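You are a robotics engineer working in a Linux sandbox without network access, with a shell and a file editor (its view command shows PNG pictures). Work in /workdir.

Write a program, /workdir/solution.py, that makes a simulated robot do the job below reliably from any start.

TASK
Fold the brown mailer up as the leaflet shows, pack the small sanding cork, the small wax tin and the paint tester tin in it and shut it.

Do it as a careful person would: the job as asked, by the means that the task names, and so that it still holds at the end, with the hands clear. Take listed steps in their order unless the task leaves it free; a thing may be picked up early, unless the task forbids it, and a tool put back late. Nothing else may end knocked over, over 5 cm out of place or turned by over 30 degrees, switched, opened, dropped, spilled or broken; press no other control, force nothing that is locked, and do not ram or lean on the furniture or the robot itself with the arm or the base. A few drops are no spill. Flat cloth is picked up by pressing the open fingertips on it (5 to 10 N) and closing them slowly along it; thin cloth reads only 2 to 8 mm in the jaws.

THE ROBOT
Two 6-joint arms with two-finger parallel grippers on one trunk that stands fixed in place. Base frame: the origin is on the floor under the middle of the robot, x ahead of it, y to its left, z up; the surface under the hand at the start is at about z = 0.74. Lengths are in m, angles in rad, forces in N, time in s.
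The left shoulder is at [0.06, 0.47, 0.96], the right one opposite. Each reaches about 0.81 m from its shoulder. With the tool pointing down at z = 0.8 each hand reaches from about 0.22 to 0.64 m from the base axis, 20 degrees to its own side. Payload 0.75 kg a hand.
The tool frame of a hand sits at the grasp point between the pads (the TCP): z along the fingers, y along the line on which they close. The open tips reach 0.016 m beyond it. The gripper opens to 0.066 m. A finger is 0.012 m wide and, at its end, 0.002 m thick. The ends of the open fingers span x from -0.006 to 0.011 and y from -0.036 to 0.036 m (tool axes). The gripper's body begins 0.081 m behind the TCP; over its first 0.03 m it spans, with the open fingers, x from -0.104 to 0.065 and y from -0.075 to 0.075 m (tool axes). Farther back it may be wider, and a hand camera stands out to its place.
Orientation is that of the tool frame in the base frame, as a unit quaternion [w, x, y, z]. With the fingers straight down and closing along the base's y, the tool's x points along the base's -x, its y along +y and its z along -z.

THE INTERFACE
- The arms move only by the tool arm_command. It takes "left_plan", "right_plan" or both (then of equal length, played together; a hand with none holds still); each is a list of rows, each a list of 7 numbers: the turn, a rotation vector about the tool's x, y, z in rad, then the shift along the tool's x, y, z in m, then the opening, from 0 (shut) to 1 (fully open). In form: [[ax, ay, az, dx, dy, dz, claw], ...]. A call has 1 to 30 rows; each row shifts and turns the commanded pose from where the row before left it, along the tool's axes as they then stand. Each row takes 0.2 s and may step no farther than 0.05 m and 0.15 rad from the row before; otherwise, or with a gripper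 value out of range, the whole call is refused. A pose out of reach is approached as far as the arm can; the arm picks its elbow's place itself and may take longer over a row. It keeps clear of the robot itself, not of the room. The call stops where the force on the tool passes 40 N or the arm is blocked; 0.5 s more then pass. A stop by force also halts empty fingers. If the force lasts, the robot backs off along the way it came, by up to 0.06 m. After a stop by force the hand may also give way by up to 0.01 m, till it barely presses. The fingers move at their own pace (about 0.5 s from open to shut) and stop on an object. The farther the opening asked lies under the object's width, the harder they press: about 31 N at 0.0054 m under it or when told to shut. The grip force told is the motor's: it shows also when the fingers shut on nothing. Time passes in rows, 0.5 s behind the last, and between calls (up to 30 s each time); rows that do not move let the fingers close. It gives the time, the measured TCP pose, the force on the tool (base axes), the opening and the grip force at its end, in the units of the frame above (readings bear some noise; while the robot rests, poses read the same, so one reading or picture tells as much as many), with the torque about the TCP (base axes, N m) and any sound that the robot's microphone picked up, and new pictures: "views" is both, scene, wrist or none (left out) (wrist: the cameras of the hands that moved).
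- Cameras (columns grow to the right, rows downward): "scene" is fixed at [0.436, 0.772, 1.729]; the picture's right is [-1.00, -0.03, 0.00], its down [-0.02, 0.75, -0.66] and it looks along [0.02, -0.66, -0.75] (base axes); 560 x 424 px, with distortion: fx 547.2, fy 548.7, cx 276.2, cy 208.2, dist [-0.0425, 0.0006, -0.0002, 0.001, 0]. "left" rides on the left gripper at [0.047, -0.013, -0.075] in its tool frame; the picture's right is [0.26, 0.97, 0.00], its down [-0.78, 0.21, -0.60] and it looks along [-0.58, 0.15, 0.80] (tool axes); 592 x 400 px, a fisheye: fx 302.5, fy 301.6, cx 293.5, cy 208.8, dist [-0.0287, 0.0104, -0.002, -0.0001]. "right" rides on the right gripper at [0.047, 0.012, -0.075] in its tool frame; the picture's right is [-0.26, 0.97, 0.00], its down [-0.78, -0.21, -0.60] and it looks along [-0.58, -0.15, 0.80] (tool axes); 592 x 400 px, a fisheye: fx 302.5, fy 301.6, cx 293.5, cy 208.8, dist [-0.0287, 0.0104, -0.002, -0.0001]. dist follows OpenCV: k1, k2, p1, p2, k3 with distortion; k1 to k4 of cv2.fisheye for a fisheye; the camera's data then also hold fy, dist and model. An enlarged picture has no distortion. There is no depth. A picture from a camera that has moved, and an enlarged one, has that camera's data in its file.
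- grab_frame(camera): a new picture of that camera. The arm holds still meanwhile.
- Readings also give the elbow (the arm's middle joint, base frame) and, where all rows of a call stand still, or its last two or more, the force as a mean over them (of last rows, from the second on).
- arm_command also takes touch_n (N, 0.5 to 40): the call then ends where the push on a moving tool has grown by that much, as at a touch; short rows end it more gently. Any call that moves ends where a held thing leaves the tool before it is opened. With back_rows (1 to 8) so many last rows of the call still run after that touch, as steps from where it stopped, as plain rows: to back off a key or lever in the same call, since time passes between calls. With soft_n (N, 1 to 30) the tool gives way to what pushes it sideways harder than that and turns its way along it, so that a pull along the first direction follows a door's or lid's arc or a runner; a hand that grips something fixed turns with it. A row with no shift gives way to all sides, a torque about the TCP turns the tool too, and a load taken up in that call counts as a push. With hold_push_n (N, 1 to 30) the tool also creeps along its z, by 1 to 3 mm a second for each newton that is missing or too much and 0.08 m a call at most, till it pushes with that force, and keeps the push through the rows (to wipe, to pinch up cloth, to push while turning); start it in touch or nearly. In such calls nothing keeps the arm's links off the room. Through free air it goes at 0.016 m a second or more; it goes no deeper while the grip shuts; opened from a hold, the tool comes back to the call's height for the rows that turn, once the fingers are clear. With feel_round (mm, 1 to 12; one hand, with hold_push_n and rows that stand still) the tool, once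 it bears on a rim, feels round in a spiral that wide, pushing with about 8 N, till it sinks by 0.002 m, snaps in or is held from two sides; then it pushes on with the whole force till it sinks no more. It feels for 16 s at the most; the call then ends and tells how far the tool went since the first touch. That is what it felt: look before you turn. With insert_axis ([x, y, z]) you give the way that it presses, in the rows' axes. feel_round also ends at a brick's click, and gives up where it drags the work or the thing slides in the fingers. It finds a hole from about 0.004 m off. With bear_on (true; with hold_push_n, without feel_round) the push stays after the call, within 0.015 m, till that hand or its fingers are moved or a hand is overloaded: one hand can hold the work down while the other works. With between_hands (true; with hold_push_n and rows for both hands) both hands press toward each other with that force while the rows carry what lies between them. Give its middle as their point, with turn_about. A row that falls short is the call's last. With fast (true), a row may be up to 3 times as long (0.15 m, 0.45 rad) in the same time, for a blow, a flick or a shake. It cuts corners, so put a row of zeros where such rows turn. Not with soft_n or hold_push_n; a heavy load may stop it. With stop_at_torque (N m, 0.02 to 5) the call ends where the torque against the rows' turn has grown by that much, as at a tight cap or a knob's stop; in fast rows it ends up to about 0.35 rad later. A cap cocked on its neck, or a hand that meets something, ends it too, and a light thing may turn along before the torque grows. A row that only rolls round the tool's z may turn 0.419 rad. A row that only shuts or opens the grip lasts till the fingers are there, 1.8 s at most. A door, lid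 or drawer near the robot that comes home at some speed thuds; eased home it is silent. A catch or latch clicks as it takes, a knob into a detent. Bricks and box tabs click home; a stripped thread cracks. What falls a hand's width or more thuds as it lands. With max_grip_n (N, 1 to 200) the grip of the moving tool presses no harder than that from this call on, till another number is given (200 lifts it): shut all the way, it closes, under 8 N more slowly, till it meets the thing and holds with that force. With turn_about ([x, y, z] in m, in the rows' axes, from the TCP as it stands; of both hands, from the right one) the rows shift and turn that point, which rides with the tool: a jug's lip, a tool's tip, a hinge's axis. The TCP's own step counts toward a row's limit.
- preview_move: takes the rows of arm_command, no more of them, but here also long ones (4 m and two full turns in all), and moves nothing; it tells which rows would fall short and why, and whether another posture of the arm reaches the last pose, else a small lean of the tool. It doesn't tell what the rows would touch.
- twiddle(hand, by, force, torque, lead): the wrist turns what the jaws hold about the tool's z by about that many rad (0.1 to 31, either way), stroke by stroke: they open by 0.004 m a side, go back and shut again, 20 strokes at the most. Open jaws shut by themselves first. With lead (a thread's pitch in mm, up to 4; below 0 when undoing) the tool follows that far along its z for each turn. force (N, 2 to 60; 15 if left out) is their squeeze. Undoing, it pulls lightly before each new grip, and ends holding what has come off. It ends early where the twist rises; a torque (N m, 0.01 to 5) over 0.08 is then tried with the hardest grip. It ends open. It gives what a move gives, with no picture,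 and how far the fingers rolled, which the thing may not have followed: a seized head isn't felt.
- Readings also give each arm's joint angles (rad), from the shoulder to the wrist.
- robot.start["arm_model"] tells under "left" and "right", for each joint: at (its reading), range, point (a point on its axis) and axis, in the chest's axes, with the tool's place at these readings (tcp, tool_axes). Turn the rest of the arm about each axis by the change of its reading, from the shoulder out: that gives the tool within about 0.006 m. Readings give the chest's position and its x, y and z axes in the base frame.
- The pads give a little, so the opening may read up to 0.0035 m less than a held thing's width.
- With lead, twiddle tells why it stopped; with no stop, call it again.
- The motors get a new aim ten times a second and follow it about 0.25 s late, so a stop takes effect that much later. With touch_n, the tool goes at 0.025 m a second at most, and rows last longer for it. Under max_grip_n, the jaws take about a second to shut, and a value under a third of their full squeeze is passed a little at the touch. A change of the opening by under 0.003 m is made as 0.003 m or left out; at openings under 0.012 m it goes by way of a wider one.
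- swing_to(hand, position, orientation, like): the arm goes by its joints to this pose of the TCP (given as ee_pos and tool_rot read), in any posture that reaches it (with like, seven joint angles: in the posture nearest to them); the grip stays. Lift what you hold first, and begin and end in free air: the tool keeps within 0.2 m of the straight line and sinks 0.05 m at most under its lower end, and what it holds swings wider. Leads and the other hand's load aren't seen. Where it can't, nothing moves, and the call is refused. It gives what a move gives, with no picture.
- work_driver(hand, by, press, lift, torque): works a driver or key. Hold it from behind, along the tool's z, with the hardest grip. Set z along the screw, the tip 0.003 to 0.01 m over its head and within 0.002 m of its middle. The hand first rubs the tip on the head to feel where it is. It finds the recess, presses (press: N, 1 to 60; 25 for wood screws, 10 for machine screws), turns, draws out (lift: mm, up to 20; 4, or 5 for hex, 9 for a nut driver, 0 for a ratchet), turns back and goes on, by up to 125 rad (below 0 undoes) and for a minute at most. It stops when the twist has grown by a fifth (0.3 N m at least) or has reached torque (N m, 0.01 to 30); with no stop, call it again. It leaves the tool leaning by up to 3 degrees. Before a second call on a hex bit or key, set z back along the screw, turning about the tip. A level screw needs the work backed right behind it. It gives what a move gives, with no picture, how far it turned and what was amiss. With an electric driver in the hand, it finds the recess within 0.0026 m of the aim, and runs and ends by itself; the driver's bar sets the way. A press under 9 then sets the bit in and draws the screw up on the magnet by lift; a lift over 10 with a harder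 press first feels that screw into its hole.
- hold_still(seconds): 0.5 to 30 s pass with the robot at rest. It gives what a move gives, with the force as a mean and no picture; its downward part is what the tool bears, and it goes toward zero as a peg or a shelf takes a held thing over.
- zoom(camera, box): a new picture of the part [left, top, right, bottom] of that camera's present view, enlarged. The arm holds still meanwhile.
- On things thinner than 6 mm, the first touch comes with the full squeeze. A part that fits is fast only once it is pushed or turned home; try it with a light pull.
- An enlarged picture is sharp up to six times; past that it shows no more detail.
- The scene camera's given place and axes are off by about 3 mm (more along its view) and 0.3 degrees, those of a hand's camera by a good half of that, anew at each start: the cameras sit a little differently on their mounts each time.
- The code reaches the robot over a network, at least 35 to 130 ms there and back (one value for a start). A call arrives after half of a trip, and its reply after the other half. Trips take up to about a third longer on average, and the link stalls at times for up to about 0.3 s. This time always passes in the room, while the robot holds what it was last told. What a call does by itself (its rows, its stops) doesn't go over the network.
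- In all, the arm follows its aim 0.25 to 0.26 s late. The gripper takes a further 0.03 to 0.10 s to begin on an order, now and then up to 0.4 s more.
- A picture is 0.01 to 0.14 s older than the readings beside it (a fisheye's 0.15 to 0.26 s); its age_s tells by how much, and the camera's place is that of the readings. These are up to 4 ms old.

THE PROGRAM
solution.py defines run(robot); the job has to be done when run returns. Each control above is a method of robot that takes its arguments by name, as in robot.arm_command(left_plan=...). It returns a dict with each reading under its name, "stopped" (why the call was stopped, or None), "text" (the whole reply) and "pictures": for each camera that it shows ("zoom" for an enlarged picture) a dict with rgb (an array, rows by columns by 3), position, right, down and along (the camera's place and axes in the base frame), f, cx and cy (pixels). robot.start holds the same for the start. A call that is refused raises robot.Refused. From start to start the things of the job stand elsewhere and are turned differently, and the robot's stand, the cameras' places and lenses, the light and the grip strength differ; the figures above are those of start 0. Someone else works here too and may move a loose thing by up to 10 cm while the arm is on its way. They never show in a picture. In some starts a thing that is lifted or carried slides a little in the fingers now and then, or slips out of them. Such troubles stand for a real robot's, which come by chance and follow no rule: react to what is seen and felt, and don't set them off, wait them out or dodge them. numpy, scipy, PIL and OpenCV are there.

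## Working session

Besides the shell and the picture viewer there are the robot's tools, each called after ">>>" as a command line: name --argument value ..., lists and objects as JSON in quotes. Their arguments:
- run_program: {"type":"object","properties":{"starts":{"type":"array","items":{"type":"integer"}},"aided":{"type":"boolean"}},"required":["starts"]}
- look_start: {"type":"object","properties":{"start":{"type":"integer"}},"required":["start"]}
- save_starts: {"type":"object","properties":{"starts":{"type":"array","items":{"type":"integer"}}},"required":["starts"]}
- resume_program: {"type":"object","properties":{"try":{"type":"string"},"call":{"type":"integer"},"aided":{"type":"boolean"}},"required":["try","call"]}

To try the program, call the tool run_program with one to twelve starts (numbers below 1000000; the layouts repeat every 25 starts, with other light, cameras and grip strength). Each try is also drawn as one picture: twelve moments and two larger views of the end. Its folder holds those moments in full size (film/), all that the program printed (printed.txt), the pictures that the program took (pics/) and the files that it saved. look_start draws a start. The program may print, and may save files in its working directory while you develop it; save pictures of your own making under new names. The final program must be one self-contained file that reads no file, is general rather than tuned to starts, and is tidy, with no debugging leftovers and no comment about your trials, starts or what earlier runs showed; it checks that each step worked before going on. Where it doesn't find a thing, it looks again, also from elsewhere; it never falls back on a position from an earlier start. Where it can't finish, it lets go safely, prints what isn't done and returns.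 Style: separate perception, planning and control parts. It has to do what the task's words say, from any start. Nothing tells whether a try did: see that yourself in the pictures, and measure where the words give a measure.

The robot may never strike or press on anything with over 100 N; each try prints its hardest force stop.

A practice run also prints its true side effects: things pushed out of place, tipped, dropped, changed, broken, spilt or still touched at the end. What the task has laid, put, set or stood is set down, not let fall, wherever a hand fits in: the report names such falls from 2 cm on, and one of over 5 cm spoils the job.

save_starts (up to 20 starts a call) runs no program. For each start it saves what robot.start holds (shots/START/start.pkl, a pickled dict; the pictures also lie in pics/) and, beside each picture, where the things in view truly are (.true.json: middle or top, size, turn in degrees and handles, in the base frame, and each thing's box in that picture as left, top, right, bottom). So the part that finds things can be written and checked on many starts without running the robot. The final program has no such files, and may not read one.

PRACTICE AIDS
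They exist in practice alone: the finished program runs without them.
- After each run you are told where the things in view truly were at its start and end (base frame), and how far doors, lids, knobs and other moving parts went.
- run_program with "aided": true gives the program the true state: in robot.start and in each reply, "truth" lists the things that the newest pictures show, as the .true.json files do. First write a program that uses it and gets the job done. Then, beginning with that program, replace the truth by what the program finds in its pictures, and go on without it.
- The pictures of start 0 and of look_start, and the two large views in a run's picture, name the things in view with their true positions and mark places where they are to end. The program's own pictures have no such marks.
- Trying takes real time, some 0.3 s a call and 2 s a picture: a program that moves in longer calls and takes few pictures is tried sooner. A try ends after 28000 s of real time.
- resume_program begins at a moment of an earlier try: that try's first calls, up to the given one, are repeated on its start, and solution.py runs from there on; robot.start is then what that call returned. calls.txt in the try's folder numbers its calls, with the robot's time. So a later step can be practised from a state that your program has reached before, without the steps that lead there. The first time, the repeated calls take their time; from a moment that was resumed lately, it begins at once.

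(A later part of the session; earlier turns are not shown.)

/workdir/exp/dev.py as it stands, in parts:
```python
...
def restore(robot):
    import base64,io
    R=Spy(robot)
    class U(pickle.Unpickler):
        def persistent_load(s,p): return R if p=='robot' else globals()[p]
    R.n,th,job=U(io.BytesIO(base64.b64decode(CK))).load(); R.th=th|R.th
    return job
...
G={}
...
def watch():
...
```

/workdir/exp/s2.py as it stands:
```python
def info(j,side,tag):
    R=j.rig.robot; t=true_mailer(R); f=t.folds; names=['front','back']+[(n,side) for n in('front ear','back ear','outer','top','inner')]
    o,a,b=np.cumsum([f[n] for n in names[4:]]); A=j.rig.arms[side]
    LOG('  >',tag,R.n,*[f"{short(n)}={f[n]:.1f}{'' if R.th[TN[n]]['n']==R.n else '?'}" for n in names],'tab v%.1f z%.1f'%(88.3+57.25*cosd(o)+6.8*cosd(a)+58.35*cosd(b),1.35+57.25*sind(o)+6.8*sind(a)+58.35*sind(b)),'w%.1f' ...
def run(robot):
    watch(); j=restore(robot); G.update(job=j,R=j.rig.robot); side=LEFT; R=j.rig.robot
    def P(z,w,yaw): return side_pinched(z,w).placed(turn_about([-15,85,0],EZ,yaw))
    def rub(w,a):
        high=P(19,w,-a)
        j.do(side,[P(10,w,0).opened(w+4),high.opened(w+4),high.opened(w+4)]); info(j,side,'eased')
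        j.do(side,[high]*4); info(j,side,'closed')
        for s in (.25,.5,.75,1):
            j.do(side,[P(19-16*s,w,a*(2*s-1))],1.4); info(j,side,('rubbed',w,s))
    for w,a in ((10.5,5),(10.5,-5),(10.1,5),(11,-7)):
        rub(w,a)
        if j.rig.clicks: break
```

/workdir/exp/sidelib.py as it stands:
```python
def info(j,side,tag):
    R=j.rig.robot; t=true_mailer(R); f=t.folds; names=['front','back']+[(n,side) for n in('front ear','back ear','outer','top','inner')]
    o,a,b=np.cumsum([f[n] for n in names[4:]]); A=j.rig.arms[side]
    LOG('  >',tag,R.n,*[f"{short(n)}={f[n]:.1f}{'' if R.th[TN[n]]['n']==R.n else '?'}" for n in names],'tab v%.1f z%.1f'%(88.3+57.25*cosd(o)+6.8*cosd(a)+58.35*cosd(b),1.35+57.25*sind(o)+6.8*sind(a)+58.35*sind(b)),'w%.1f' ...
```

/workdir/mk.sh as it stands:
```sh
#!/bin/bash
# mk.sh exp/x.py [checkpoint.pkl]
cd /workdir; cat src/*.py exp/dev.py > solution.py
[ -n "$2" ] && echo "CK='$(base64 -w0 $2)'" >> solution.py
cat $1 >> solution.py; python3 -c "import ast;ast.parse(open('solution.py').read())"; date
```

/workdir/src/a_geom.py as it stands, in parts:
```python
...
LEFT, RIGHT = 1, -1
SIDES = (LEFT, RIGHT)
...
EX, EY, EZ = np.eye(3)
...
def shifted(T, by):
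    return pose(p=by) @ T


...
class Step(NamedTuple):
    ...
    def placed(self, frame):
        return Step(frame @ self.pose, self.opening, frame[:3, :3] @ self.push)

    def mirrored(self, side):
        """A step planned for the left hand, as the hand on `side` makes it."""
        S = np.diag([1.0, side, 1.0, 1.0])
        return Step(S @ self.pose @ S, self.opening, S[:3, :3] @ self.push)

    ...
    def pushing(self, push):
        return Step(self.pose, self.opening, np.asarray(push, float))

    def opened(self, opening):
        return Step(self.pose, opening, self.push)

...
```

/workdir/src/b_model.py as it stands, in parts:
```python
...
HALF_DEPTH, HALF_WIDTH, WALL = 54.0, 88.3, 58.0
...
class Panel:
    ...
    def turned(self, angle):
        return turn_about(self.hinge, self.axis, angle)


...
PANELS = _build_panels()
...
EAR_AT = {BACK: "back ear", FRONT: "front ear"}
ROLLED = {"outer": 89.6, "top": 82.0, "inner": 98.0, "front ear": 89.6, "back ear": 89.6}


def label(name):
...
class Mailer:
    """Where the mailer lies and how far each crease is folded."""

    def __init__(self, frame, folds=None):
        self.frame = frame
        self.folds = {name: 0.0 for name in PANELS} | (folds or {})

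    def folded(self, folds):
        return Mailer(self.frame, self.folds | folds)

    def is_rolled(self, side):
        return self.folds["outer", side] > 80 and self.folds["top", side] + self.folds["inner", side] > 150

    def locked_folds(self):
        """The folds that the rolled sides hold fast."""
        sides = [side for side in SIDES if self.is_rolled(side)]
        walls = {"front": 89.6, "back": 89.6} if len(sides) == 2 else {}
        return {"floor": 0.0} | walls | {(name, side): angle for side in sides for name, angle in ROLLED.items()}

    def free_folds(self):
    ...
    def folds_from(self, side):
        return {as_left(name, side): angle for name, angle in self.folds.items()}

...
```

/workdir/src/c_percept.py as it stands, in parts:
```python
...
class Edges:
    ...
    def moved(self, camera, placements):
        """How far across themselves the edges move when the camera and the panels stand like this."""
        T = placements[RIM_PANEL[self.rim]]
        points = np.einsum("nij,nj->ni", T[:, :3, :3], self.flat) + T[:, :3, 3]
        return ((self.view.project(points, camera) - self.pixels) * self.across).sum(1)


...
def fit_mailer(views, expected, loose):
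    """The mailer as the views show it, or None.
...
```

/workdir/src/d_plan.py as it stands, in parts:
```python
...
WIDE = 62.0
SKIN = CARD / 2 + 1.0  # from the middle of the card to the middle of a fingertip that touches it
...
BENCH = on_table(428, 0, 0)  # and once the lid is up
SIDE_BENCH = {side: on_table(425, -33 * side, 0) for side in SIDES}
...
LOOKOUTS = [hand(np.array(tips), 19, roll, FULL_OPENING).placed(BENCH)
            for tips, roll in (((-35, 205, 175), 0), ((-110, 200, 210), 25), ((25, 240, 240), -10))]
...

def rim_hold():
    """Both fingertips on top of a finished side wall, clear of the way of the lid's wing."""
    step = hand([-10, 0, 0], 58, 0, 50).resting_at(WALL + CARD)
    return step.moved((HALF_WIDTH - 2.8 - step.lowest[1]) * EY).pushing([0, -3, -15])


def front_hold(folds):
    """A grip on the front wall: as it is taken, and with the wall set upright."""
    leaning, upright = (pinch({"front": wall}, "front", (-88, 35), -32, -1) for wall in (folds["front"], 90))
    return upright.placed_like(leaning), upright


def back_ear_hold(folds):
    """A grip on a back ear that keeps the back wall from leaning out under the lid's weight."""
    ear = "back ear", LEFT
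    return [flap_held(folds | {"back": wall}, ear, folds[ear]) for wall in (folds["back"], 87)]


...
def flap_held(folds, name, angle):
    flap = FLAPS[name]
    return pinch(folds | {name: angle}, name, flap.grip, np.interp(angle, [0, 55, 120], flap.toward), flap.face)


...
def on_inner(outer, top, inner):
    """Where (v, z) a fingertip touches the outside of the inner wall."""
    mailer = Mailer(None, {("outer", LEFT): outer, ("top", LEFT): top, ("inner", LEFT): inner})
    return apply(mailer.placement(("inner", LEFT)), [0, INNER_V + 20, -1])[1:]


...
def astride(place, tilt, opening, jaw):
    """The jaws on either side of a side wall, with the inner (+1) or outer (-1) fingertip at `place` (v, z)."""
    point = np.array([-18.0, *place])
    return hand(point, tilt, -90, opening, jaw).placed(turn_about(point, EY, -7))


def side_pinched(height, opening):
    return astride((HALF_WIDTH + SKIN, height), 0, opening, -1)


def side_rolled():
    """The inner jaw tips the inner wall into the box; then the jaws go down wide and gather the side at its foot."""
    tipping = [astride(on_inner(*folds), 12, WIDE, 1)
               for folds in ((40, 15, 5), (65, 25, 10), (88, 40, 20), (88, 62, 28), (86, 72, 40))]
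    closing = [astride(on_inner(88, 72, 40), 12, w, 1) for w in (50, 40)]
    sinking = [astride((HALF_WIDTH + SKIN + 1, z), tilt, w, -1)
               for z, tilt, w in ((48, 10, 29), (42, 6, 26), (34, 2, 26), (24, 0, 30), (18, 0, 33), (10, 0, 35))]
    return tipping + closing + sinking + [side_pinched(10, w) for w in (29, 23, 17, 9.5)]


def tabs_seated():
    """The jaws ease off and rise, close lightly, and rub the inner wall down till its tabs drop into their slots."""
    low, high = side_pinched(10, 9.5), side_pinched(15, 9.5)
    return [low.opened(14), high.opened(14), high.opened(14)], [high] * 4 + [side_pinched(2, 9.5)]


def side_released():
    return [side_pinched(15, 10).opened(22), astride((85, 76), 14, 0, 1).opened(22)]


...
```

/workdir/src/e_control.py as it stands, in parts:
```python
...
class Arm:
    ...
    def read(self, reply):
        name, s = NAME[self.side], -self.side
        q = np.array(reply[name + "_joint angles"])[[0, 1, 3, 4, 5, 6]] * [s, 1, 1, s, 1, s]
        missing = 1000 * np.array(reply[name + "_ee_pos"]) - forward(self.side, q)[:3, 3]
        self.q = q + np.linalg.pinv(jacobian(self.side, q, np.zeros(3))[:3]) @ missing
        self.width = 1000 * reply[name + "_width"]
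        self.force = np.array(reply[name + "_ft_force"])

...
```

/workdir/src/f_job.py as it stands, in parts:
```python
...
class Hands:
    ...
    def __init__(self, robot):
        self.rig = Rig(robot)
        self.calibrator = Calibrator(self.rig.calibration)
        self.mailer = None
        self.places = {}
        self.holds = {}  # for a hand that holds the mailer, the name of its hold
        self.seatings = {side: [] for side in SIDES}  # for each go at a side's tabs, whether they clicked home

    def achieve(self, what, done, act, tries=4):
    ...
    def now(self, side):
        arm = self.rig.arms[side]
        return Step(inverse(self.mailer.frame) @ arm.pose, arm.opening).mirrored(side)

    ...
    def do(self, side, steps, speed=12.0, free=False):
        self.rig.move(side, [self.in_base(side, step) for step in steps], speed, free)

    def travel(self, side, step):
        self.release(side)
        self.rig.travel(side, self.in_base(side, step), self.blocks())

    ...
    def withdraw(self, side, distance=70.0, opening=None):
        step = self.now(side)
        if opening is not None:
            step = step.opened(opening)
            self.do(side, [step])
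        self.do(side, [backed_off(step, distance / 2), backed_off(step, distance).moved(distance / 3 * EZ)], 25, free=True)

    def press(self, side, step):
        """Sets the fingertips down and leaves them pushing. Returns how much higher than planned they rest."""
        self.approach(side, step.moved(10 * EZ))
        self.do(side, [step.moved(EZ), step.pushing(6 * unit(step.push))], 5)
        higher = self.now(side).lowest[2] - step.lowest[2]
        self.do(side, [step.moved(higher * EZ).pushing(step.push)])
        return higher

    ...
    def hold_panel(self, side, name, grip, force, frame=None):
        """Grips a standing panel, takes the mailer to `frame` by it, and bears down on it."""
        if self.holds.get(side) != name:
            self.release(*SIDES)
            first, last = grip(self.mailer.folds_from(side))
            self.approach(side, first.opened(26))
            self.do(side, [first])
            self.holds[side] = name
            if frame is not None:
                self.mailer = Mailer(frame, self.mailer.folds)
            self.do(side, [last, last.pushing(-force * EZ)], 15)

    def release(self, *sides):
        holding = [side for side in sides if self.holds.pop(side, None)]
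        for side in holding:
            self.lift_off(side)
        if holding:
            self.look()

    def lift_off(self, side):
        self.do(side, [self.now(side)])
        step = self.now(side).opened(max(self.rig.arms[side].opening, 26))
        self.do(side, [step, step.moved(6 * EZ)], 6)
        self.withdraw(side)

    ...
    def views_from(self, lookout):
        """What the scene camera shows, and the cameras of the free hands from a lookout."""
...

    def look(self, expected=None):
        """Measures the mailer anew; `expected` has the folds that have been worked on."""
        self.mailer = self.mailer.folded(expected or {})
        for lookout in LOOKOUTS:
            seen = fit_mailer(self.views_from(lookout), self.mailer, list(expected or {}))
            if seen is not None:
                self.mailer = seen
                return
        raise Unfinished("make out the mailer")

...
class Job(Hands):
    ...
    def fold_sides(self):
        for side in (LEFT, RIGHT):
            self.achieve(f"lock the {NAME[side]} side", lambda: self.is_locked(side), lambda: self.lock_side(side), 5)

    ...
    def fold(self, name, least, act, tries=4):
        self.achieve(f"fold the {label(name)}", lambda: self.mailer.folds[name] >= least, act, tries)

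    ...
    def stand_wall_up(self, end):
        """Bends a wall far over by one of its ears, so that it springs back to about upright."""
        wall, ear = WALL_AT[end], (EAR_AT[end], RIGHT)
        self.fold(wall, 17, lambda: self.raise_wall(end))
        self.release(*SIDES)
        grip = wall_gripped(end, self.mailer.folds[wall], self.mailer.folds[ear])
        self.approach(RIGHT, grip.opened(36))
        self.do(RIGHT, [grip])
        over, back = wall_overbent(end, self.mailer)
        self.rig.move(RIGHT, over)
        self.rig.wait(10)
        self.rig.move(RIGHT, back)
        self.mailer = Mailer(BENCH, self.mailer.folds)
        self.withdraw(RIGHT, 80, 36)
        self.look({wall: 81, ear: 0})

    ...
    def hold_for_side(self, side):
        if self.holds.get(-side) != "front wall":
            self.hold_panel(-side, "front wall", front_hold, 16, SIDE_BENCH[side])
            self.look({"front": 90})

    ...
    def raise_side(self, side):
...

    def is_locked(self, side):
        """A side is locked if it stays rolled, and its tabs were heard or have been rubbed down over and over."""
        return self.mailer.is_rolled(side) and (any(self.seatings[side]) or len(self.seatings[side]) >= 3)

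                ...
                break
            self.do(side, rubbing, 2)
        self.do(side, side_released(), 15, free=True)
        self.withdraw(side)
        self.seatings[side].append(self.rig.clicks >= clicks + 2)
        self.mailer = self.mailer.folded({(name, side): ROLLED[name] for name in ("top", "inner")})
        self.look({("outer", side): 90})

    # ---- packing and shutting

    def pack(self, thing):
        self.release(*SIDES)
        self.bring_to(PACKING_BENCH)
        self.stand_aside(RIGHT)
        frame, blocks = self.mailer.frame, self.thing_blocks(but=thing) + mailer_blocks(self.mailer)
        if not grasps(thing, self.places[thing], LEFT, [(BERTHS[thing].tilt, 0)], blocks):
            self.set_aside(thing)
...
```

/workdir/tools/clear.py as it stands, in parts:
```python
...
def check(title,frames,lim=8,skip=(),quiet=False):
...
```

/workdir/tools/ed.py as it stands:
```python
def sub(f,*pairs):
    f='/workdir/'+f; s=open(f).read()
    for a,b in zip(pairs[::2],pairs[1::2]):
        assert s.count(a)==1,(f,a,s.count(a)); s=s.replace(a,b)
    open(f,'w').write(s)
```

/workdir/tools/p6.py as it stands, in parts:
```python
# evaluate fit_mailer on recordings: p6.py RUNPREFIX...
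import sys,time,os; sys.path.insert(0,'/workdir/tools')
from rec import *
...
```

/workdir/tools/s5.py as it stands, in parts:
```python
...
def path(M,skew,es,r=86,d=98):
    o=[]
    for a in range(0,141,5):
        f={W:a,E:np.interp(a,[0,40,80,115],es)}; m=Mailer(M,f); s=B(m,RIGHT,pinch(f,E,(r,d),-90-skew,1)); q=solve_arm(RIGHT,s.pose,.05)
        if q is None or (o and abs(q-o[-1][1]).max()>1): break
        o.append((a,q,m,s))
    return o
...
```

```bash
cd /workdir; grep '  >\|click\|stopped' runs/064_start117/log.txt | sed 's/feL.*oL/oL/' | cut -c1-150
```

```text
  > eased 480 front=83.6 back=91.5 oL=89.8 tL=69.9 iL=107.6 tab v79.4 z2.7 w14.4 ff 0.2
  > closed 481 front=83.6 back=91.5 oL=90.0 tL=69.8 iL=110.2 tab v81.9 z2.6 w9.4 ff 11.0
  > ('rubbed', 10.5, 0.25) 482 front=83.6 back=91.4 oL=89.7 tL=69.9 iL=107.0 tab v78.8 z2.7 w11.9 ff 4.4
  call 483 {'stopped': 'stopped in row 1 (left hand): the held thing left the tool; the commanded pose is now the measured one'}
  > ('rubbed', 10.5, 0.5) 484 front=83.6 back=91.5 oL=89.8 tL=70.4 iL=107.8 tab v80.1 z2.6 w11.2 ff 2.9
  > ('rubbed', 10.5, 0.75) 485 front=83.6 back=91.5 oL=89.8 tL=70.4 iL=107.8 tab v80.1 z2.6 w11.3 ff 3.6
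  call 486 {'stopped': 'stopped in row 3 (left hand): the held thing left the tool; the commanded pose is now the measured one'}
  > ('rubbed', 10.5, 1) 487 front=83.6 back=91.4 oL=90.0 tL=70.1 iL=110.0 tab v82.0 z2.6 w8.8 ff 32.7
  > eased 488 front=83.5 back=91.4 oL=89.6 tL=70.5 iL=105.8 tab v78.1 z2.7 w14.8 ff 0.0
  call 489 {'stopped': 'stopped in row 4 (left hand): the held thing left the tool; the commanded pose is now the measured one'}
  > closed 490 front=83.5 back=91.5 oL=89.9 tL=70.1 iL=109.4 tab v81.4 z2.6 w10.8 ff 1.6
  > ('rubbed', 10.5, 0.25) 491 front=83.5 back=91.5 oL=89.9 tL=70.0 iL=109.1 tab v81.0 z2.6 w10.9 ff 1.5
  > ('rubbed', 10.5, 0.5) 492 front=83.5 back=91.5 oL=89.9 tL=70.0 iL=108.9 tab v80.8 z2.6 w10.6 ff 1.6
  > ('rubbed', 10.5, 0.75) 493 front=83.5 back=91.5 oL=89.9 tL=70.1 iL=108.8 tab v80.8 z2.6 w10.8 ff 1.7
  > ('rubbed', 10.5, 1) 494 front=83.5 back=91.5 oL=89.9 tL=70.2 iL=109.2 tab v81.3 z2.6 w10.6 ff 1.0
  > eased 495 front=83.5 back=91.5 oL=89.8 tL=70.0 iL=108.8 tab v80.7 z2.6 w13.7 ff 0.0
  > closed 496 front=83.5 back=91.5 oL=89.9 tL=70.2 iL=109.9 tab v82.0 z2.6 w9.9 ff 2.2
  > ('rubbed', 10.1, 0.25) 497 front=83.5 back=91.5 oL=89.9 tL=69.9 iL=109.8 tab v81.6 z2.6 w9.9 ff 2.1
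  > ('rubbed', 10.1, 0.5) 498 front=83.5 back=91.5 oL=89.9 tL=69.9 iL=109.7 tab v81.5 z2.6 w9.8 ff 1.6
  > ('rubbed', 10.1, 0.75) 499 front=83.5 back=91.5 oL=90.0 tL=69.9 iL=110.1 tab v81.9 z2.6 w9.9 ff 1.7
  > ('rubbed', 10.1, 1) 500 front=83.5 back=91.5 oL=90.0 tL=69.9 iL=110.1 tab v81.9 z2.6 w10.4 ff 3.4
  > eased 501 front=83.5 back=91.5 oL=89.6 tL=70.2 iL=105.0 tab v77.0 z2.8 w15.5 ff 0.3
  > closed 502 front=83.5 back=91.5 oL=89.9 tL=69.6 iL=109.4 tab v80.9 z2.6 w11.3 ff 2.6
  call 503 {'stopped': 'stopped in row 3 (left hand): the held thing left the tool; the commanded pose is now the measured one'}
  > ('rubbed', 11, 0.25) 504 front=83.5 back=91.5 oL=89.9 tL=69.6 iL=109.4 tab v80.9 z2.6 w11.2 ff 1.8
  > ('rubbed', 11, 0.5) 505 front=83.5 back=91.5 oL=89.9 tL=69.7 iL=109.0 tab v80.6 z2.6 w11.1 ff 1.2
  > ('rubbed', 11, 0.75) 506 front=82.3 back=91.5 oL=89.9 tL=70.1 iL=108.6 tab v80.6 z2.6 w10.9 ff 0.3
  > ('rubbed', 11, 1) 507 front=82.0 back=91.5 oL=89.9 tL=70.1 iL=108.6 tab v80.6 z2.6 w11.3 ff 2.5
```

```bash
cd /workdir; cat exp/sidelib.py > exp/s2.py; cat >> exp/s2.py <<'E'
def run(robot):
    watch(); j=restore(robot); G.update(job=j,R=j.rig.robot); side=LEFT; R=j.rig.robot
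    f=j.mailer.folds_from(-side); ear='back ear',LEFT
    j.do(side,[side_pinched(10,9.5)]); info(j,side,'start')
    for a in (87,84,81):
        j.do(-side,[flap_held(f|{'back':a},ear,f[ear]).pushing(-0*EZ)]*2); info(j,side,('back',a))
    easing,rubbing=tabs_seated()
    for i in range(3):
        j.do(side,easing); info(j,side,'eased')
        if j.rig.clicks: break
        j.do(side,rubbing,2); info(j,side,'rubbed')
E
./mk.sh exp/s2.py runs/063_start117/ck_0479.pkl
```

```text
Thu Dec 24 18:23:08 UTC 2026
```

>>> resume_program --try "063_start117" --call 479 --aided true

```text
start 117: the program ran to its end; ended at 845 s after 9 calls; force stops 0; side effects: wm box right back ear is still touched; picture: runs/065_start117/film.png
truly, at the start (base frame, m): brown mailer middle [0.343, -0.159, 0.741], turned -60.0 degrees; small sanding cork middle [0.371, 0.151, 0.749], turned -135.0 degrees; brown mailer inside top [0.346, -0.157, 0.743], turned -60.0 degrees; small wax tin middle [0.503, 0.277, 0.75], turned -179.0 degrees; paint tester tin middle [0.322, 0.234, 0.753], turned 2.0 degrees; brown mailer left outer wall middle [0.284, -0.057, 0.741], turned to -0.0 degrees (shut 90.0, open 0.0); brown mailer left wall top middle [0.267, -0.029, 0.741], turned to 0.0 degrees (shut 90.0, open 0.0); brown mailer left front ear middle [0.218, -0.106, 0.741], turned to -0.0 degrees (shut 90.0, open 0.0); brown mailer left inner wall middle [0.251, -0.002, 0.741], turned to 0.0 degrees (shut 90.0, open 0.0); brown mailer left back ear middle [0.359, -0.024, 0.741], turned to 0.0 degrees (shut 90.0, open 0.0); brown mailer front wall middle [0.272, -0.2, 0.741], turned to 0.0 degrees (shut 90.0, open 0.0); brown mailer back wall middle [0.415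, -0.117, 0.741], turned to -0.0 degrees (shut 90.0, open 0.0); brown mailer left lid wing middle [0.436, 0.009, 0.741], turned to 0.0 degrees (shut 90.0, open 0.0); brown mailer lid middle [0.485, -0.076, 0.741], turned to -0.0 degrees (shut 90.0, open 0.0); brown mailer right outer wall middle [0.402, -0.26, 0.741], turned to -0.0 degrees (shut 90.0, open 0.0); brown mailer right front ear middle [0.327, -0.294, 0.741], turned to -0.0 degrees (shut 90.0, open 0.0)
truly, at the end (base frame, m): brown mailer middle [0.434, -0.031, 0.747], turned -93.0 degrees; small sanding cork middle [0.43, 0.401, 0.749], turned 151.0 degrees; brown mailer inside top [0.438, -0.032, 0.748], turned -93.0 degrees; small wax tin middle [0.329, 0.398, 0.75], turned -164.0 degrees; brown mailer right back ear middle [0.462, -0.116, 0.775], turned to 94.0 degrees (shut 90.0, open 0.0); brown mailer left outer wall middle [0.438, 0.057, 0.776], turned to 89.6 degrees (shut 90.0, open 0.0); brown mailer left inner wall middle [0.438, 0.05, 0.777], turned to 98.8 degrees (shut 90.0, open 0.0); brown mailer left wall top middle [0.438, 0.054, 0.805], turned to 80.4 degrees (shut 90.0, open 0.0); brown mailer right front ear middle [0.399, -0.114, 0.776], turned to 91.7 degrees (shut 90.0, open 0.0); brown mailer left back ear middle [0.47, 0.052, 0.775], turned to 89.5 degrees (shut 90.0, open 0.0); brown mailer right outer wall middle [0.429, -0.149, 0.747], turned to 0.7 degrees (shut 90.0, open 0.0); brown mailer right lid wing middle [0.491, -0.132, 0.857], turned to 0.3 degrees (shut 90.0, open 0.0); brown mailer right wall top middle [0.427, -0.181, 0.748], turned to 1.0 degrees (shut 90.0, open 0.0); brown mailer front wall middle [0.379, -0.029, 0.776], turned to 87.4 degrees (shut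 90.0, open 0.0); brown mailer back wall middle [0.49, -0.034, 0.775], turned to 87.0 degrees (shut 90.0, open 0.0); brown mailer right inner wall middle [0.426, -0.213, 0.749], turned to 0.5 degrees (shut 90.0, open 0.0)
truly, parts that move: brown mailer left outer wall turns from 90 (shut) to 0 (open) degrees: -0 at the start, -0 to 90 on the way, 89.6 at the end; brown mailer left wall top turns from 90 (shut) to 0 (open) degrees: 0 at the start, 0 to 80.4 on the way, 80.4 at the end; brown mailer left front ear turns from 90 (shut) to 0 (open) degrees: -0 at the start, -0 to -0 on the way, -0 at the end; brown mailer left inner wall turns from 90 (shut) to 0 (open) degrees: 0 at the start, 0 to 110 on the way, 98.8 at the end; brown mailer left back ear turns from 90 (shut) to 0 (open) degrees: 0 at the start, 0 to 89.5 on the way, 89.5 at the end; brown mailer front wall turns from 90 (shut) to 0 (open) degrees: 0 at the start, 0 to 87.4 on the way, 87.4 at the end; brown mailer back wall turns from 90 (shut) to 0 (open) degrees: -0 at the start, -0 to 91.5 on the way, 87 at the end; brown mailer left lid wing turns from 90 (shut) to 0 (open) degrees: 0 at the start, 0 to 0 on the way, 0 at the end
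```

```bash
cd /workdir; cat runs/065_start117/log.txt | sed 's/feL.*oL/oL/' | cut -c1-150
```

```text
    480 l [-18  85  10] m [-1  0 -4] f [-2  2  4] w9 front=84 back=92 oL=90 tL=70 iL=110 feR=92 beR=92 box 429 -31 743 yaw -92 tilt 1
  > start 480 front=83.6 back=91.5 oL=90.0 tL=70.1 iL=110.0 tab v82.0 z2.6 w9.2 ff 1.7
    481 r [30 83 34] m [-4 -1 -3] f [-4  5  6] w2 beR=94 oR=1 
  > ('back', 87) 481 front=83.6 back=91.5 oL=90.0 tL=70.1 iL=110.0 tab v82.0 z2.6 w9.2 ff 2.1
    482 r [31 83 35] m [-3 -1 -3] f [-4  5  5] w2  
  > ('back', 84) 482 front=83.6 back=91.4 oL=90.0 tL=70.1 iL=110.0 tab v82.0 z2.6 w9.2 ff 2.4
    483 r [33 83 36] m [-2 -1 -1] f [1 0 0] w2  box 431 -32 748 yaw -92 tilt 5
  > ('back', 81) 483 front=82.7 back=90.8 oL=90.0 tL=70.9 iL=109.2 tab v82.0 z2.5 w9.4 ff 2.8
    484 l [-18  85  15] m [-1  1 -3] f [ 1 -1  0] w14 back=89 tL=76 iL=103 box 434 -32 747 yaw -93 tilt 3
  > eased 484 front=82.6 back=88.8 oL=89.7 tL=76.0 iL=103.1 tab v80.8 z1.9 w14.4 ff 0.0
    485 l [-18  85   2] m [ 1 -2  3] f [-1  1 -2] w10 back=85 tL=78 iL=102 box 436 -34 744 yaw -93 tilt 1
  > rubbed 485 front=82.7 back=85.3 oL=89.7 tL=78.4 iL=102.0 tab v82.0 z1.7 w9.5 ff 2.6
    486 l [-18  85  15] m [-1  1 -1] f [ 1 -1 -1] w15 iL=101 beR=91 box 439 -30 744 yaw -95 tilt 1
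  > eased 486 front=82.7 back=85.0 oL=89.6 tL=78.2 iL=100.9 tab v80.7 z1.7 w14.6 ff 0.7
  call 487 {'heard': 'click, click'}
    487 l [-18  85   2] m [4 0 4] f [ 0  0 -2] w10 tL=80 box 441 -33 744 yaw -95 tilt 2
  > rubbed 487 front=82.9 back=84.7 oL=89.6 tL=80.4 iL=100.0 tab v82.0 z1.4 w9.9 ff 3.4
    488 l [-18  85  15] m [ 0  0 -2] f [0 0 1] w14 front=87 back=87 iL=99 beR=94 box 434 -31 747 yaw -93 tilt 0
  > eased 488 front=87.4 back=87.0 oL=89.6 tL=80.4 iL=98.8 tab v80.8 z1.4 w13.9 ff 0.1
```

```bash
cd /workdir; grep -n "Mailer(" src/*.py | grep -v "Mailer(None" ; cat > /tmp/e.py <<'E'
import sys; sys.path.insert(0,'/workdir/tools')
from ed import sub
sub('src/b_model.py','''    """Where the mailer lies and how far each crease is folded."""

    def __init__(self, frame, folds=None):
        self.frame = frame
        self.folds = {name: 0.0 for name in PANELS} | (folds or {})

    def folded(self, folds):
        return Mailer(self.frame, self.folds | folds)
''','''    """Where the mailer lies, how far each crease is folded, and which sides are locked by their tabs."""

    locked = ()

    def __init__(self, frame, folds=None, locked=()):
        self.frame, self.locked = frame, locked
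        self.folds = {name: 0.0 for name in PANELS} | (folds or {}) | self.locked_folds()

    def at(self, frame):
        return Mailer(frame, self.folds, self.locked)

    def folded(self, folds):
        return Mailer(self.frame, self.folds | folds, self.locked)
''','''        """The folds that the rolled sides hold fast."""
        sides = [side for side in SIDES if self.is_rolled(side)]
        walls = {"front": 89.6, "back": 89.6} if len(sides) == 2 else {}
        return {"floor": 0.0} | walls | {(name, side): angle for side in sides for name, angle in ROLLED.items()}
''','''        walls = {"front": 89.6, "back": 89.6} if len(self.locked) == 2 else {}
        return {"floor": 0.0} | walls | {(name, side): angle for side in self.locked for name, angle in ROLLED.items()}
''','''"back ear": 89.6}
''','''"back ear": 89.6}
SPRUNG = {"outer": 51.0, "top": 43.0, "inner": 69.0}  # a side that has been rolled, but is not held by its tabs
''')
sub('src/d_plan.py','''def back_ear_hold(folds):
    """A grip on a back ear that keeps the back wall from leaning out under the lid's weight."""
    ear = "back ear", LEFT
    return [flap_held(folds | {"back": wall}, ear, folds[ear]) for wall in (folds["back"], 87)]
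''','''def back_ear_hold(folds):
    """A grip on a back ear that keeps the back wall from leaning out under the lid's weight."""
    ear = "back ear", LEFT
    return [flap_held(folds | {"back": wall}, ear, folds[ear]) for wall in (folds["back"], 86)]
''','''for wall in (folds["front"], 90))''','''for wall in (folds["front"], 89.5))''',
'''    """The inner jaw tips the inner wall into the box; then the jaws go down wide and gather the side at its foot."""
    tipping = [astride(on_inner(*folds), 12, WIDE, 1)
               for folds in ((40, 15, 5), (65, 25, 10), (88, 40, 20), (88, 62, 28), (86, 72, 40))]
    closing = [astride(on_inner(88, 72, 40), 12, w, 1) for w in (50, 40)]
    sinking = [astride((HALF_WIDTH + SKIN + 1, z), tilt, w, -1)
               for z, tilt, w in ((48, 10, 29), (42, 6, 26), (34, 2, 26), (24, 0, 30), (18, 0, 33), (10, 0, 35))]
    return tipping + closing + sinking + [side_pinched(10, w) for w in (29, 23, 17, 9.5)]


def tabs_seated():
    """The jaws ease off and rise, close lightly, and rub the inner wall down till its tabs drop into their slots."""
    low, high = side_pinched(10, 9.5), side_pinched(15, 9.5)
    return [low.opened(14), high.opened(14), high.opened(14)], [high] * 4 + [side_pinched(2, 9.5)]
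''','''    """Strokes in which the jaws stand a side up, tip its inner wall into the box and go down wide on either side of it."""
    strokes = (((83, 38, 40, 55), (43, 39, 40, 55), (15, 40, 38, 54)), ((4, 43, 27, 43),), ((0, 47, 14, 32),),
               ((0, 42, 6, 26),), ((0, 34, 2, 26), (0, 24, 0, 30), (0, 18, 0, 33), (0, 10, 0, 35)))
    return [[astride((HALF_WIDTH + SKIN + 1 + out, z), tilt, opening, -1) for out, z, tilt, opening in stroke] for stroke in strokes]


def side_gathered():
    return [side_pinched(10, opening) for opening in (29, 23, 17, 9.6)]


def side_rubbed():
    """The jaws close lightly and rub the inner wall down, so that its tabs sink into their slots."""
    return [side_pinched(15, 9.6)] * 4 + [side_pinched(2, 9.6)]


def side_eased():
    return [side_pinched(height, 14) for height in (10, 15, 15)]
''')
s=open('/workdir/src/f_job.py').read()
a=s.index('    def is_locked(self, side):'); b=s.index('    # ---- packing and shutting')
s=s[:a]+'''    def roll_side(self, side):
        """Rolls a side over the ears and rubs its tabs into their slots."""
        self.fold(("outer", side), 28, lambda: self.raise_side(side))
        if self.mailer.locked:
            self.hold_for_side(side)
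        else:
            self.hold_panel(-side, "back ear", back_ear_hold, 7)
            self.look({"back": 87})
        strokes, hold, clicks = side_rolled(), self.now(-side), self.rig.clicks
        self.travel(side, strokes[0][0].moved([0, 25, 5]))
        for stroke in strokes:
            self.do(side, stroke)
        # The side cannot sink while the back wall leans either way, so that is eased to and fro.
        for stroke, back in zip([side_gathered()] + [side_rubbed()] * 8, (85, 85, 85, 82, 88, 80, 86, 78, 90)):
            if not self.mailer.locked:
                self.do(-side, [hold.placed(PANELS["back"].turned(back - self.mailer.folds["back"]))])
            self.do(side, stroke, 2)
            self.do(side, side_eased())
            if self.rig.clicks > clicks:
                break
        self.do(side, side_released(), 15, free=True)
        self.withdraw(side)
        self.lift_off(-side)

    def lock_side(self, side):
        """A side counts as locked if it stays rolled, and its tabs were heard or have been pressed down firmly."""
        clicks, forces = self.rig.clicks, [14, 18, 22]
        cases = [{(name, side): folds[name] for name in SPRUNG} for folds in (ROLLED, SPRUNG)]
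        if not self.mailer.is_rolled(side):
            self.roll_side(side)
            self.look(*cases)
        while forces and self.rig.clicks == clicks and self.mailer.is_rolled(side):
            self.press(side, rim_hold(forces.pop(0)))
            self.lift_off(side)
            self.look(*cases)
        if self.mailer.is_rolled(side):
            self.mailer = Mailer(self.mailer.frame, self.mailer.folds, (*self.mailer.locked, side))

'''+s[b:]
open('/workdir/src/f_job.py','w').write(s)
sub('src/d_plan.py','def rim_hold():','def rim_hold(force=15.0):','.pushing([0, -3, -15])','.pushing([0, -force / 5, -force])')
sub('src/f_job.py','''        self.seatings = {side: [] for side in SIDES}  # for each go at a side's tabs, whether they clicked home
''','','''                self.mailer = Mailer(frame, self.mailer.folds)
''','''                self.mailer = self.mailer.at(frame)
''','''        holding = [side for side in sides if self.holds.pop(side, None)]
''','''        holding = [side for side in sides if side in self.holds]
''','''    def lift_off(self, side):
''','''    def lift_off(self, side):
        self.holds.pop(side, None)
''','''    def look(self, expected=None):
        """Measures the mailer anew; `expected` has the folds that have been worked on."""
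        self.mailer = self.mailer.folded(expected or {})
        for lookout in LOOKOUTS:
            seen = fit_mailer(self.views_from(lookout), self.mailer, list(expected or {}))
''','''    def look(self, hoped=None, *feared):
        """Measures the mailer anew. Each case that is given tells how the folds that were worked on may stand."""
        cases = [self.mailer.folded(folds) for folds in (hoped or {}, *feared)]
        self.mailer = cases[-1]
        for lookout in LOOKOUTS:
            seen = fit_mailer(self.views_from(lookout), cases, list(hoped or {}))
''','lambda: self.is_locked(side)','lambda: side in self.mailer.locked','''        self.mailer = Mailer(frame, self.mailer.folds)
        self.holds = dict''','''        self.mailer = self.mailer.at(frame)
        self.holds = dict''','Mailer(BENCH, self.mailer.folds)','self.mailer.at(BENCH)')
E
python3 /tmp/e.py; cat tools/p6.py; cat > /tmp/l1.py <<'E'
exec(open('/workdir/tools/clear.py').read())
for side in SIDES:
  for dx in (-12,12):
    F=shifted(SIDE_BENCH[side],dx*EX)
    base={'front':84,'back':87}|{(n,s):91 for s in SIDES for n in ('front ear','back ear')}
    S=[s for k in side_rolled() for s in k]; S=[S[0].moved([0,25,5])]+S
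    H=(back_ear_hold if side==LEFT else front_hold)(Mailer(F,base).folds)[1].mirrored(-side).placed(F)
    for nm_,seq in (('fresh',[(50,31,10),(50,31,10),(74,33,10),(90,50,14),(90,72,17),(90,85,20),(90,92,30)]),('sprung',[(52,41,72),(52,41,72),(52,41,72),(68,41,72),(85,41,72),(90,42,72),(90,55,76)])):
        check(nm_,[(Mailer(F,base|{(n,side):a for n,a in zip(SPRUNG,f)}),{side:s.mirrored(side).placed(F),-side:H}) for s,f in zip(S,seq)],5,skip=('back_earR','front'))
E
python3 /tmp/l1.py
```

```text
src/b_model.py:91:        return Mailer(self.frame, self.folds | folds)
src/c_percept.py:226:    T = Mailer(np.eye(4), mailer.folds).placements()[RIM_PANEL]
src/c_percept.py:276:        return (Mailer(mailer.frame @ nudge(place), {name: mailer.folds[name] + d for name, d in zip(PANELS, folds)}),
src/c_percept.py:293:        mailer = Mailer(rough_frame(views, expected, anywhere), expected.folds)
src/c_percept.py:304:            return Mailer(on_table(*place_of(mailer.frame)), mailer.folds | mailer.locked_folds())
src/c_percept.py:313:    blank, camera = Mailer(np.eye(4)), inverse(frame) @ view.frame
src/c_percept.py:321:        camera = inverse(rough_frame([view], Mailer(frame), False)) @ view.frame
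src/c_percept.py:334:        frame = rough_frame([view], Mailer(BENCH), True)
src/c_percept.py:369:        camera, flat = sight_blank(view, frame), Mailer(np.eye(4)).placements()
src/f_job.py:97:                self.mailer = Mailer(frame, self.mailer.folds)
src/f_job.py:143:                self.mailer = Mailer(frame)
src/f_job.py:290:        self.mailer = Mailer(frame, self.mailer.folds)
src/f_job.py:341:        self.mailer = Mailer(BENCH, self.mailer.folds)
# evaluate fit_mailer on recordings: p6.py RUNPREFIX...
import sys,time,os; sys.path.insert(0,'/workdir/tools')
from rec import *
from multiprocessing import Pool
g=load_src(); globals().update(g)
np.set_printoptions(precision=1,suppress=True,linewidth=200)
def short(n): return n if isinstance(n,str) else ''.join(w[0] for w in n[0].split())+'LR'[n[1]<0]
def get(p):
    r=load(g,p); f='/tmp/cal_'+p.split('/')[-2]+'.pkl'
    if '/057' in p:
        a,sc=pickle.load(open(f,'rb')); cal=Calibration({s:Linkage(*a[s]) for s in SIDES},sc)
        for v in r['views']: v.frame=cal.camera(v.side,v.q)
        r['views']=[v for v in r['views'] if v.side not in r['holds']]
    return r
def one(p):
    r=get(p); t=time.time(); m=fit_mailer(r['views'],Mailer(*r['prior']),r['loose']); t=time.time()-t
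    if m is None: return p,None,None,t
    e=place_of(m.frame)-place_of(r['frame']); e[2]=wrap(e[2])
    return p,e,{k:(m.folds[k],r['folds'][k],k in r['loose']) for k in PANELS},t
if __name__=='__main__':
  ALL={}
  for d in sorted(sum([glob.glob('/workdir/runs/'+a+'*') for a in sys.argv[1:]],[])):
    with Pool(2) as P: R=P.map(one,sorted(glob.glob(d+'/rec_*fit.pkl')))
    E=np.array([e for _,e,_,_ in R if e is not None]); mid=np.median(E,0)
    print('==',d[-12:],len(R),'gauge',mid,'sd',E.std(0),'%.1fs'%np.mean([r[3] for r in R]))
    for p,e,f,t in R:
        if e is None: print('  ',p[-12:-8],'NONE'); continue
        for k,(a,b,l) in f.items(): ALL.setdefault(short(k),[]).append(a-b)
        bad=' '.join(f'{short(k)}{"*"*l}={a:.0f}({b:.0f})' for k,(a,b,l) in f.items() if abs(a-b)>(3 if k in('front','back','lid') else 5))
        if bad or (abs(e-mid)>[2,2,1.2]).any(): print('  ',p[-12:-8],e-mid,bad)
  print(*[f'{k}:{np.median(v):.1f}/{np.percentile(np.abs(v),90):.1f}' for k,v in ALL.items()])
## fresh | L reach 507 q345 [ -77.   26. -166.]..[  2.  52. 157.] | R reach 439 q345 [-57.  36. 100.]..[-57.  36. 100.]
    Ltip+/innerL -2@2, Rfing-/back_earR -1@0, Rfing+/back_earR -1@0, Ltip-/outerL 1@6, Lfing-/outerL 3@6, Rd405/tuck 4@0, Ltip-/topL 4@6, Lfing-/topL 4@6, Ltip-/front_earL 5@6, Lfing+/innerL 5@6
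## sprung | L reach 507 q345 [ -77.   26. -166.]..[  2.  52. 157.] | R reach 439 q345 [-57.  36. 100.]..[-57.  36. 100.]
    Ltip+/innerL -1@6, Rfing-/back_earR -1@0, Rfing+/back_earR -1@0, Ltip-/outerL -0@3, Lfing-/outerL 3@6, Rd405/tuck 4@0, Lfing-/topL 4@6, Ltip-/topL 4@5, Lfing+/innerL 5@6, Ltip-/front_earL 5@6
## fresh | L reach 522 q345 [ -71.   28. -169.]..[  2.  54. 158.] | R reach 453 q345 [-54.  35.  95.]..[-54.  35.  95.]
    Ltip+/innerL -2@2, Rfing-/back_earR -1@0, Rfing+/back_earR -1@0, Ltip-/outerL 1@6, Lfing-/outerL 3@6, Rd405/tuck 4@0, Ltip-/topL 4@6, Lfing-/topL 4@6, Ltip-/front_earL 5@6, Lfing+/innerL 5@6
## sprung | L reach 522 q345 [ -71.   28. -169.]..[  2.  54. 158.] | R reach 453 q345 [-54.  35.  95.]..[-54.  35.  95.]
    Ltip+/innerL -1@6, Rfing-/back_earR -1@0, Rfing+/back_earR -1@0, Ltip-/outerL -0@3, Lfing-/outerL 3@6, Rd405/tuck 4@0, Lfing-/topL 4@6, Ltip-/topL 4@5, Lfing+/innerL 5@6, Ltip-/front_earL 5@6
## fresh | L reach 415 q345 [-51.  29.  89.]..[-51.  29.  89.] | R reach 507 q345 [  -2.   26. -157.]..[ 77.  52. 166.]
    Lfing-/front -5@0, Rtip-/innerR -2@2, Rtip+/outerR 1@6, Rfing+/outerR 3@6, Rtip+/topR 4@6, Rfing+/topR 4@6, Rtip+/front_earR 5@6, Rfing-/innerR 5@6
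## sprung | L reach 415 q345 [-51.  29.  89.]..[-51.  29.  89.] | R reach 507 q345 [  -2.   26. -157.]..[ 77.  52. 166.]
    Lfing-/front -5@0, Rtip-/innerR -1@6, Rtip+/outerR -0@3, Rfing+/outerR 3@6, Rfing+/topR 4@6, Rtip+/topR 4@5, Rfing-/innerR 5@6, Rtip+/front_earR 5@6
## fresh | L reach 433 q345 [-48.  31.  87.]..[-48.  31.  87.] | R reach 522 q345 [  -2.   28. -158.]..[ 71.  54. 169.]
    Lfing-/front -5@0, Rtip-/innerR -2@2, Rtip+/outerR 1@6, Rfing+/outerR 3@6, Rtip+/topR 4@6, Rfing+/topR 4@6, Rtip+/front_earR 5@6, Rfing-/innerR 5@6
## sprung | L reach 433 q345 [-48.  31.  87.]..[-48.  31.  87.] | R reach 522 q345 [  -2.   28. -158.]..[ 71.  54. 169.]
    Lfing-/front -5@0, Rtip-/innerR -1@6, Rtip+/outerR -0@3, Rfing+/outerR 3@6, Rfing+/topR 4@6, Rtip+/topR 4@5, Rfing-/innerR 5@6, Rtip+/front_earR 5@6
```

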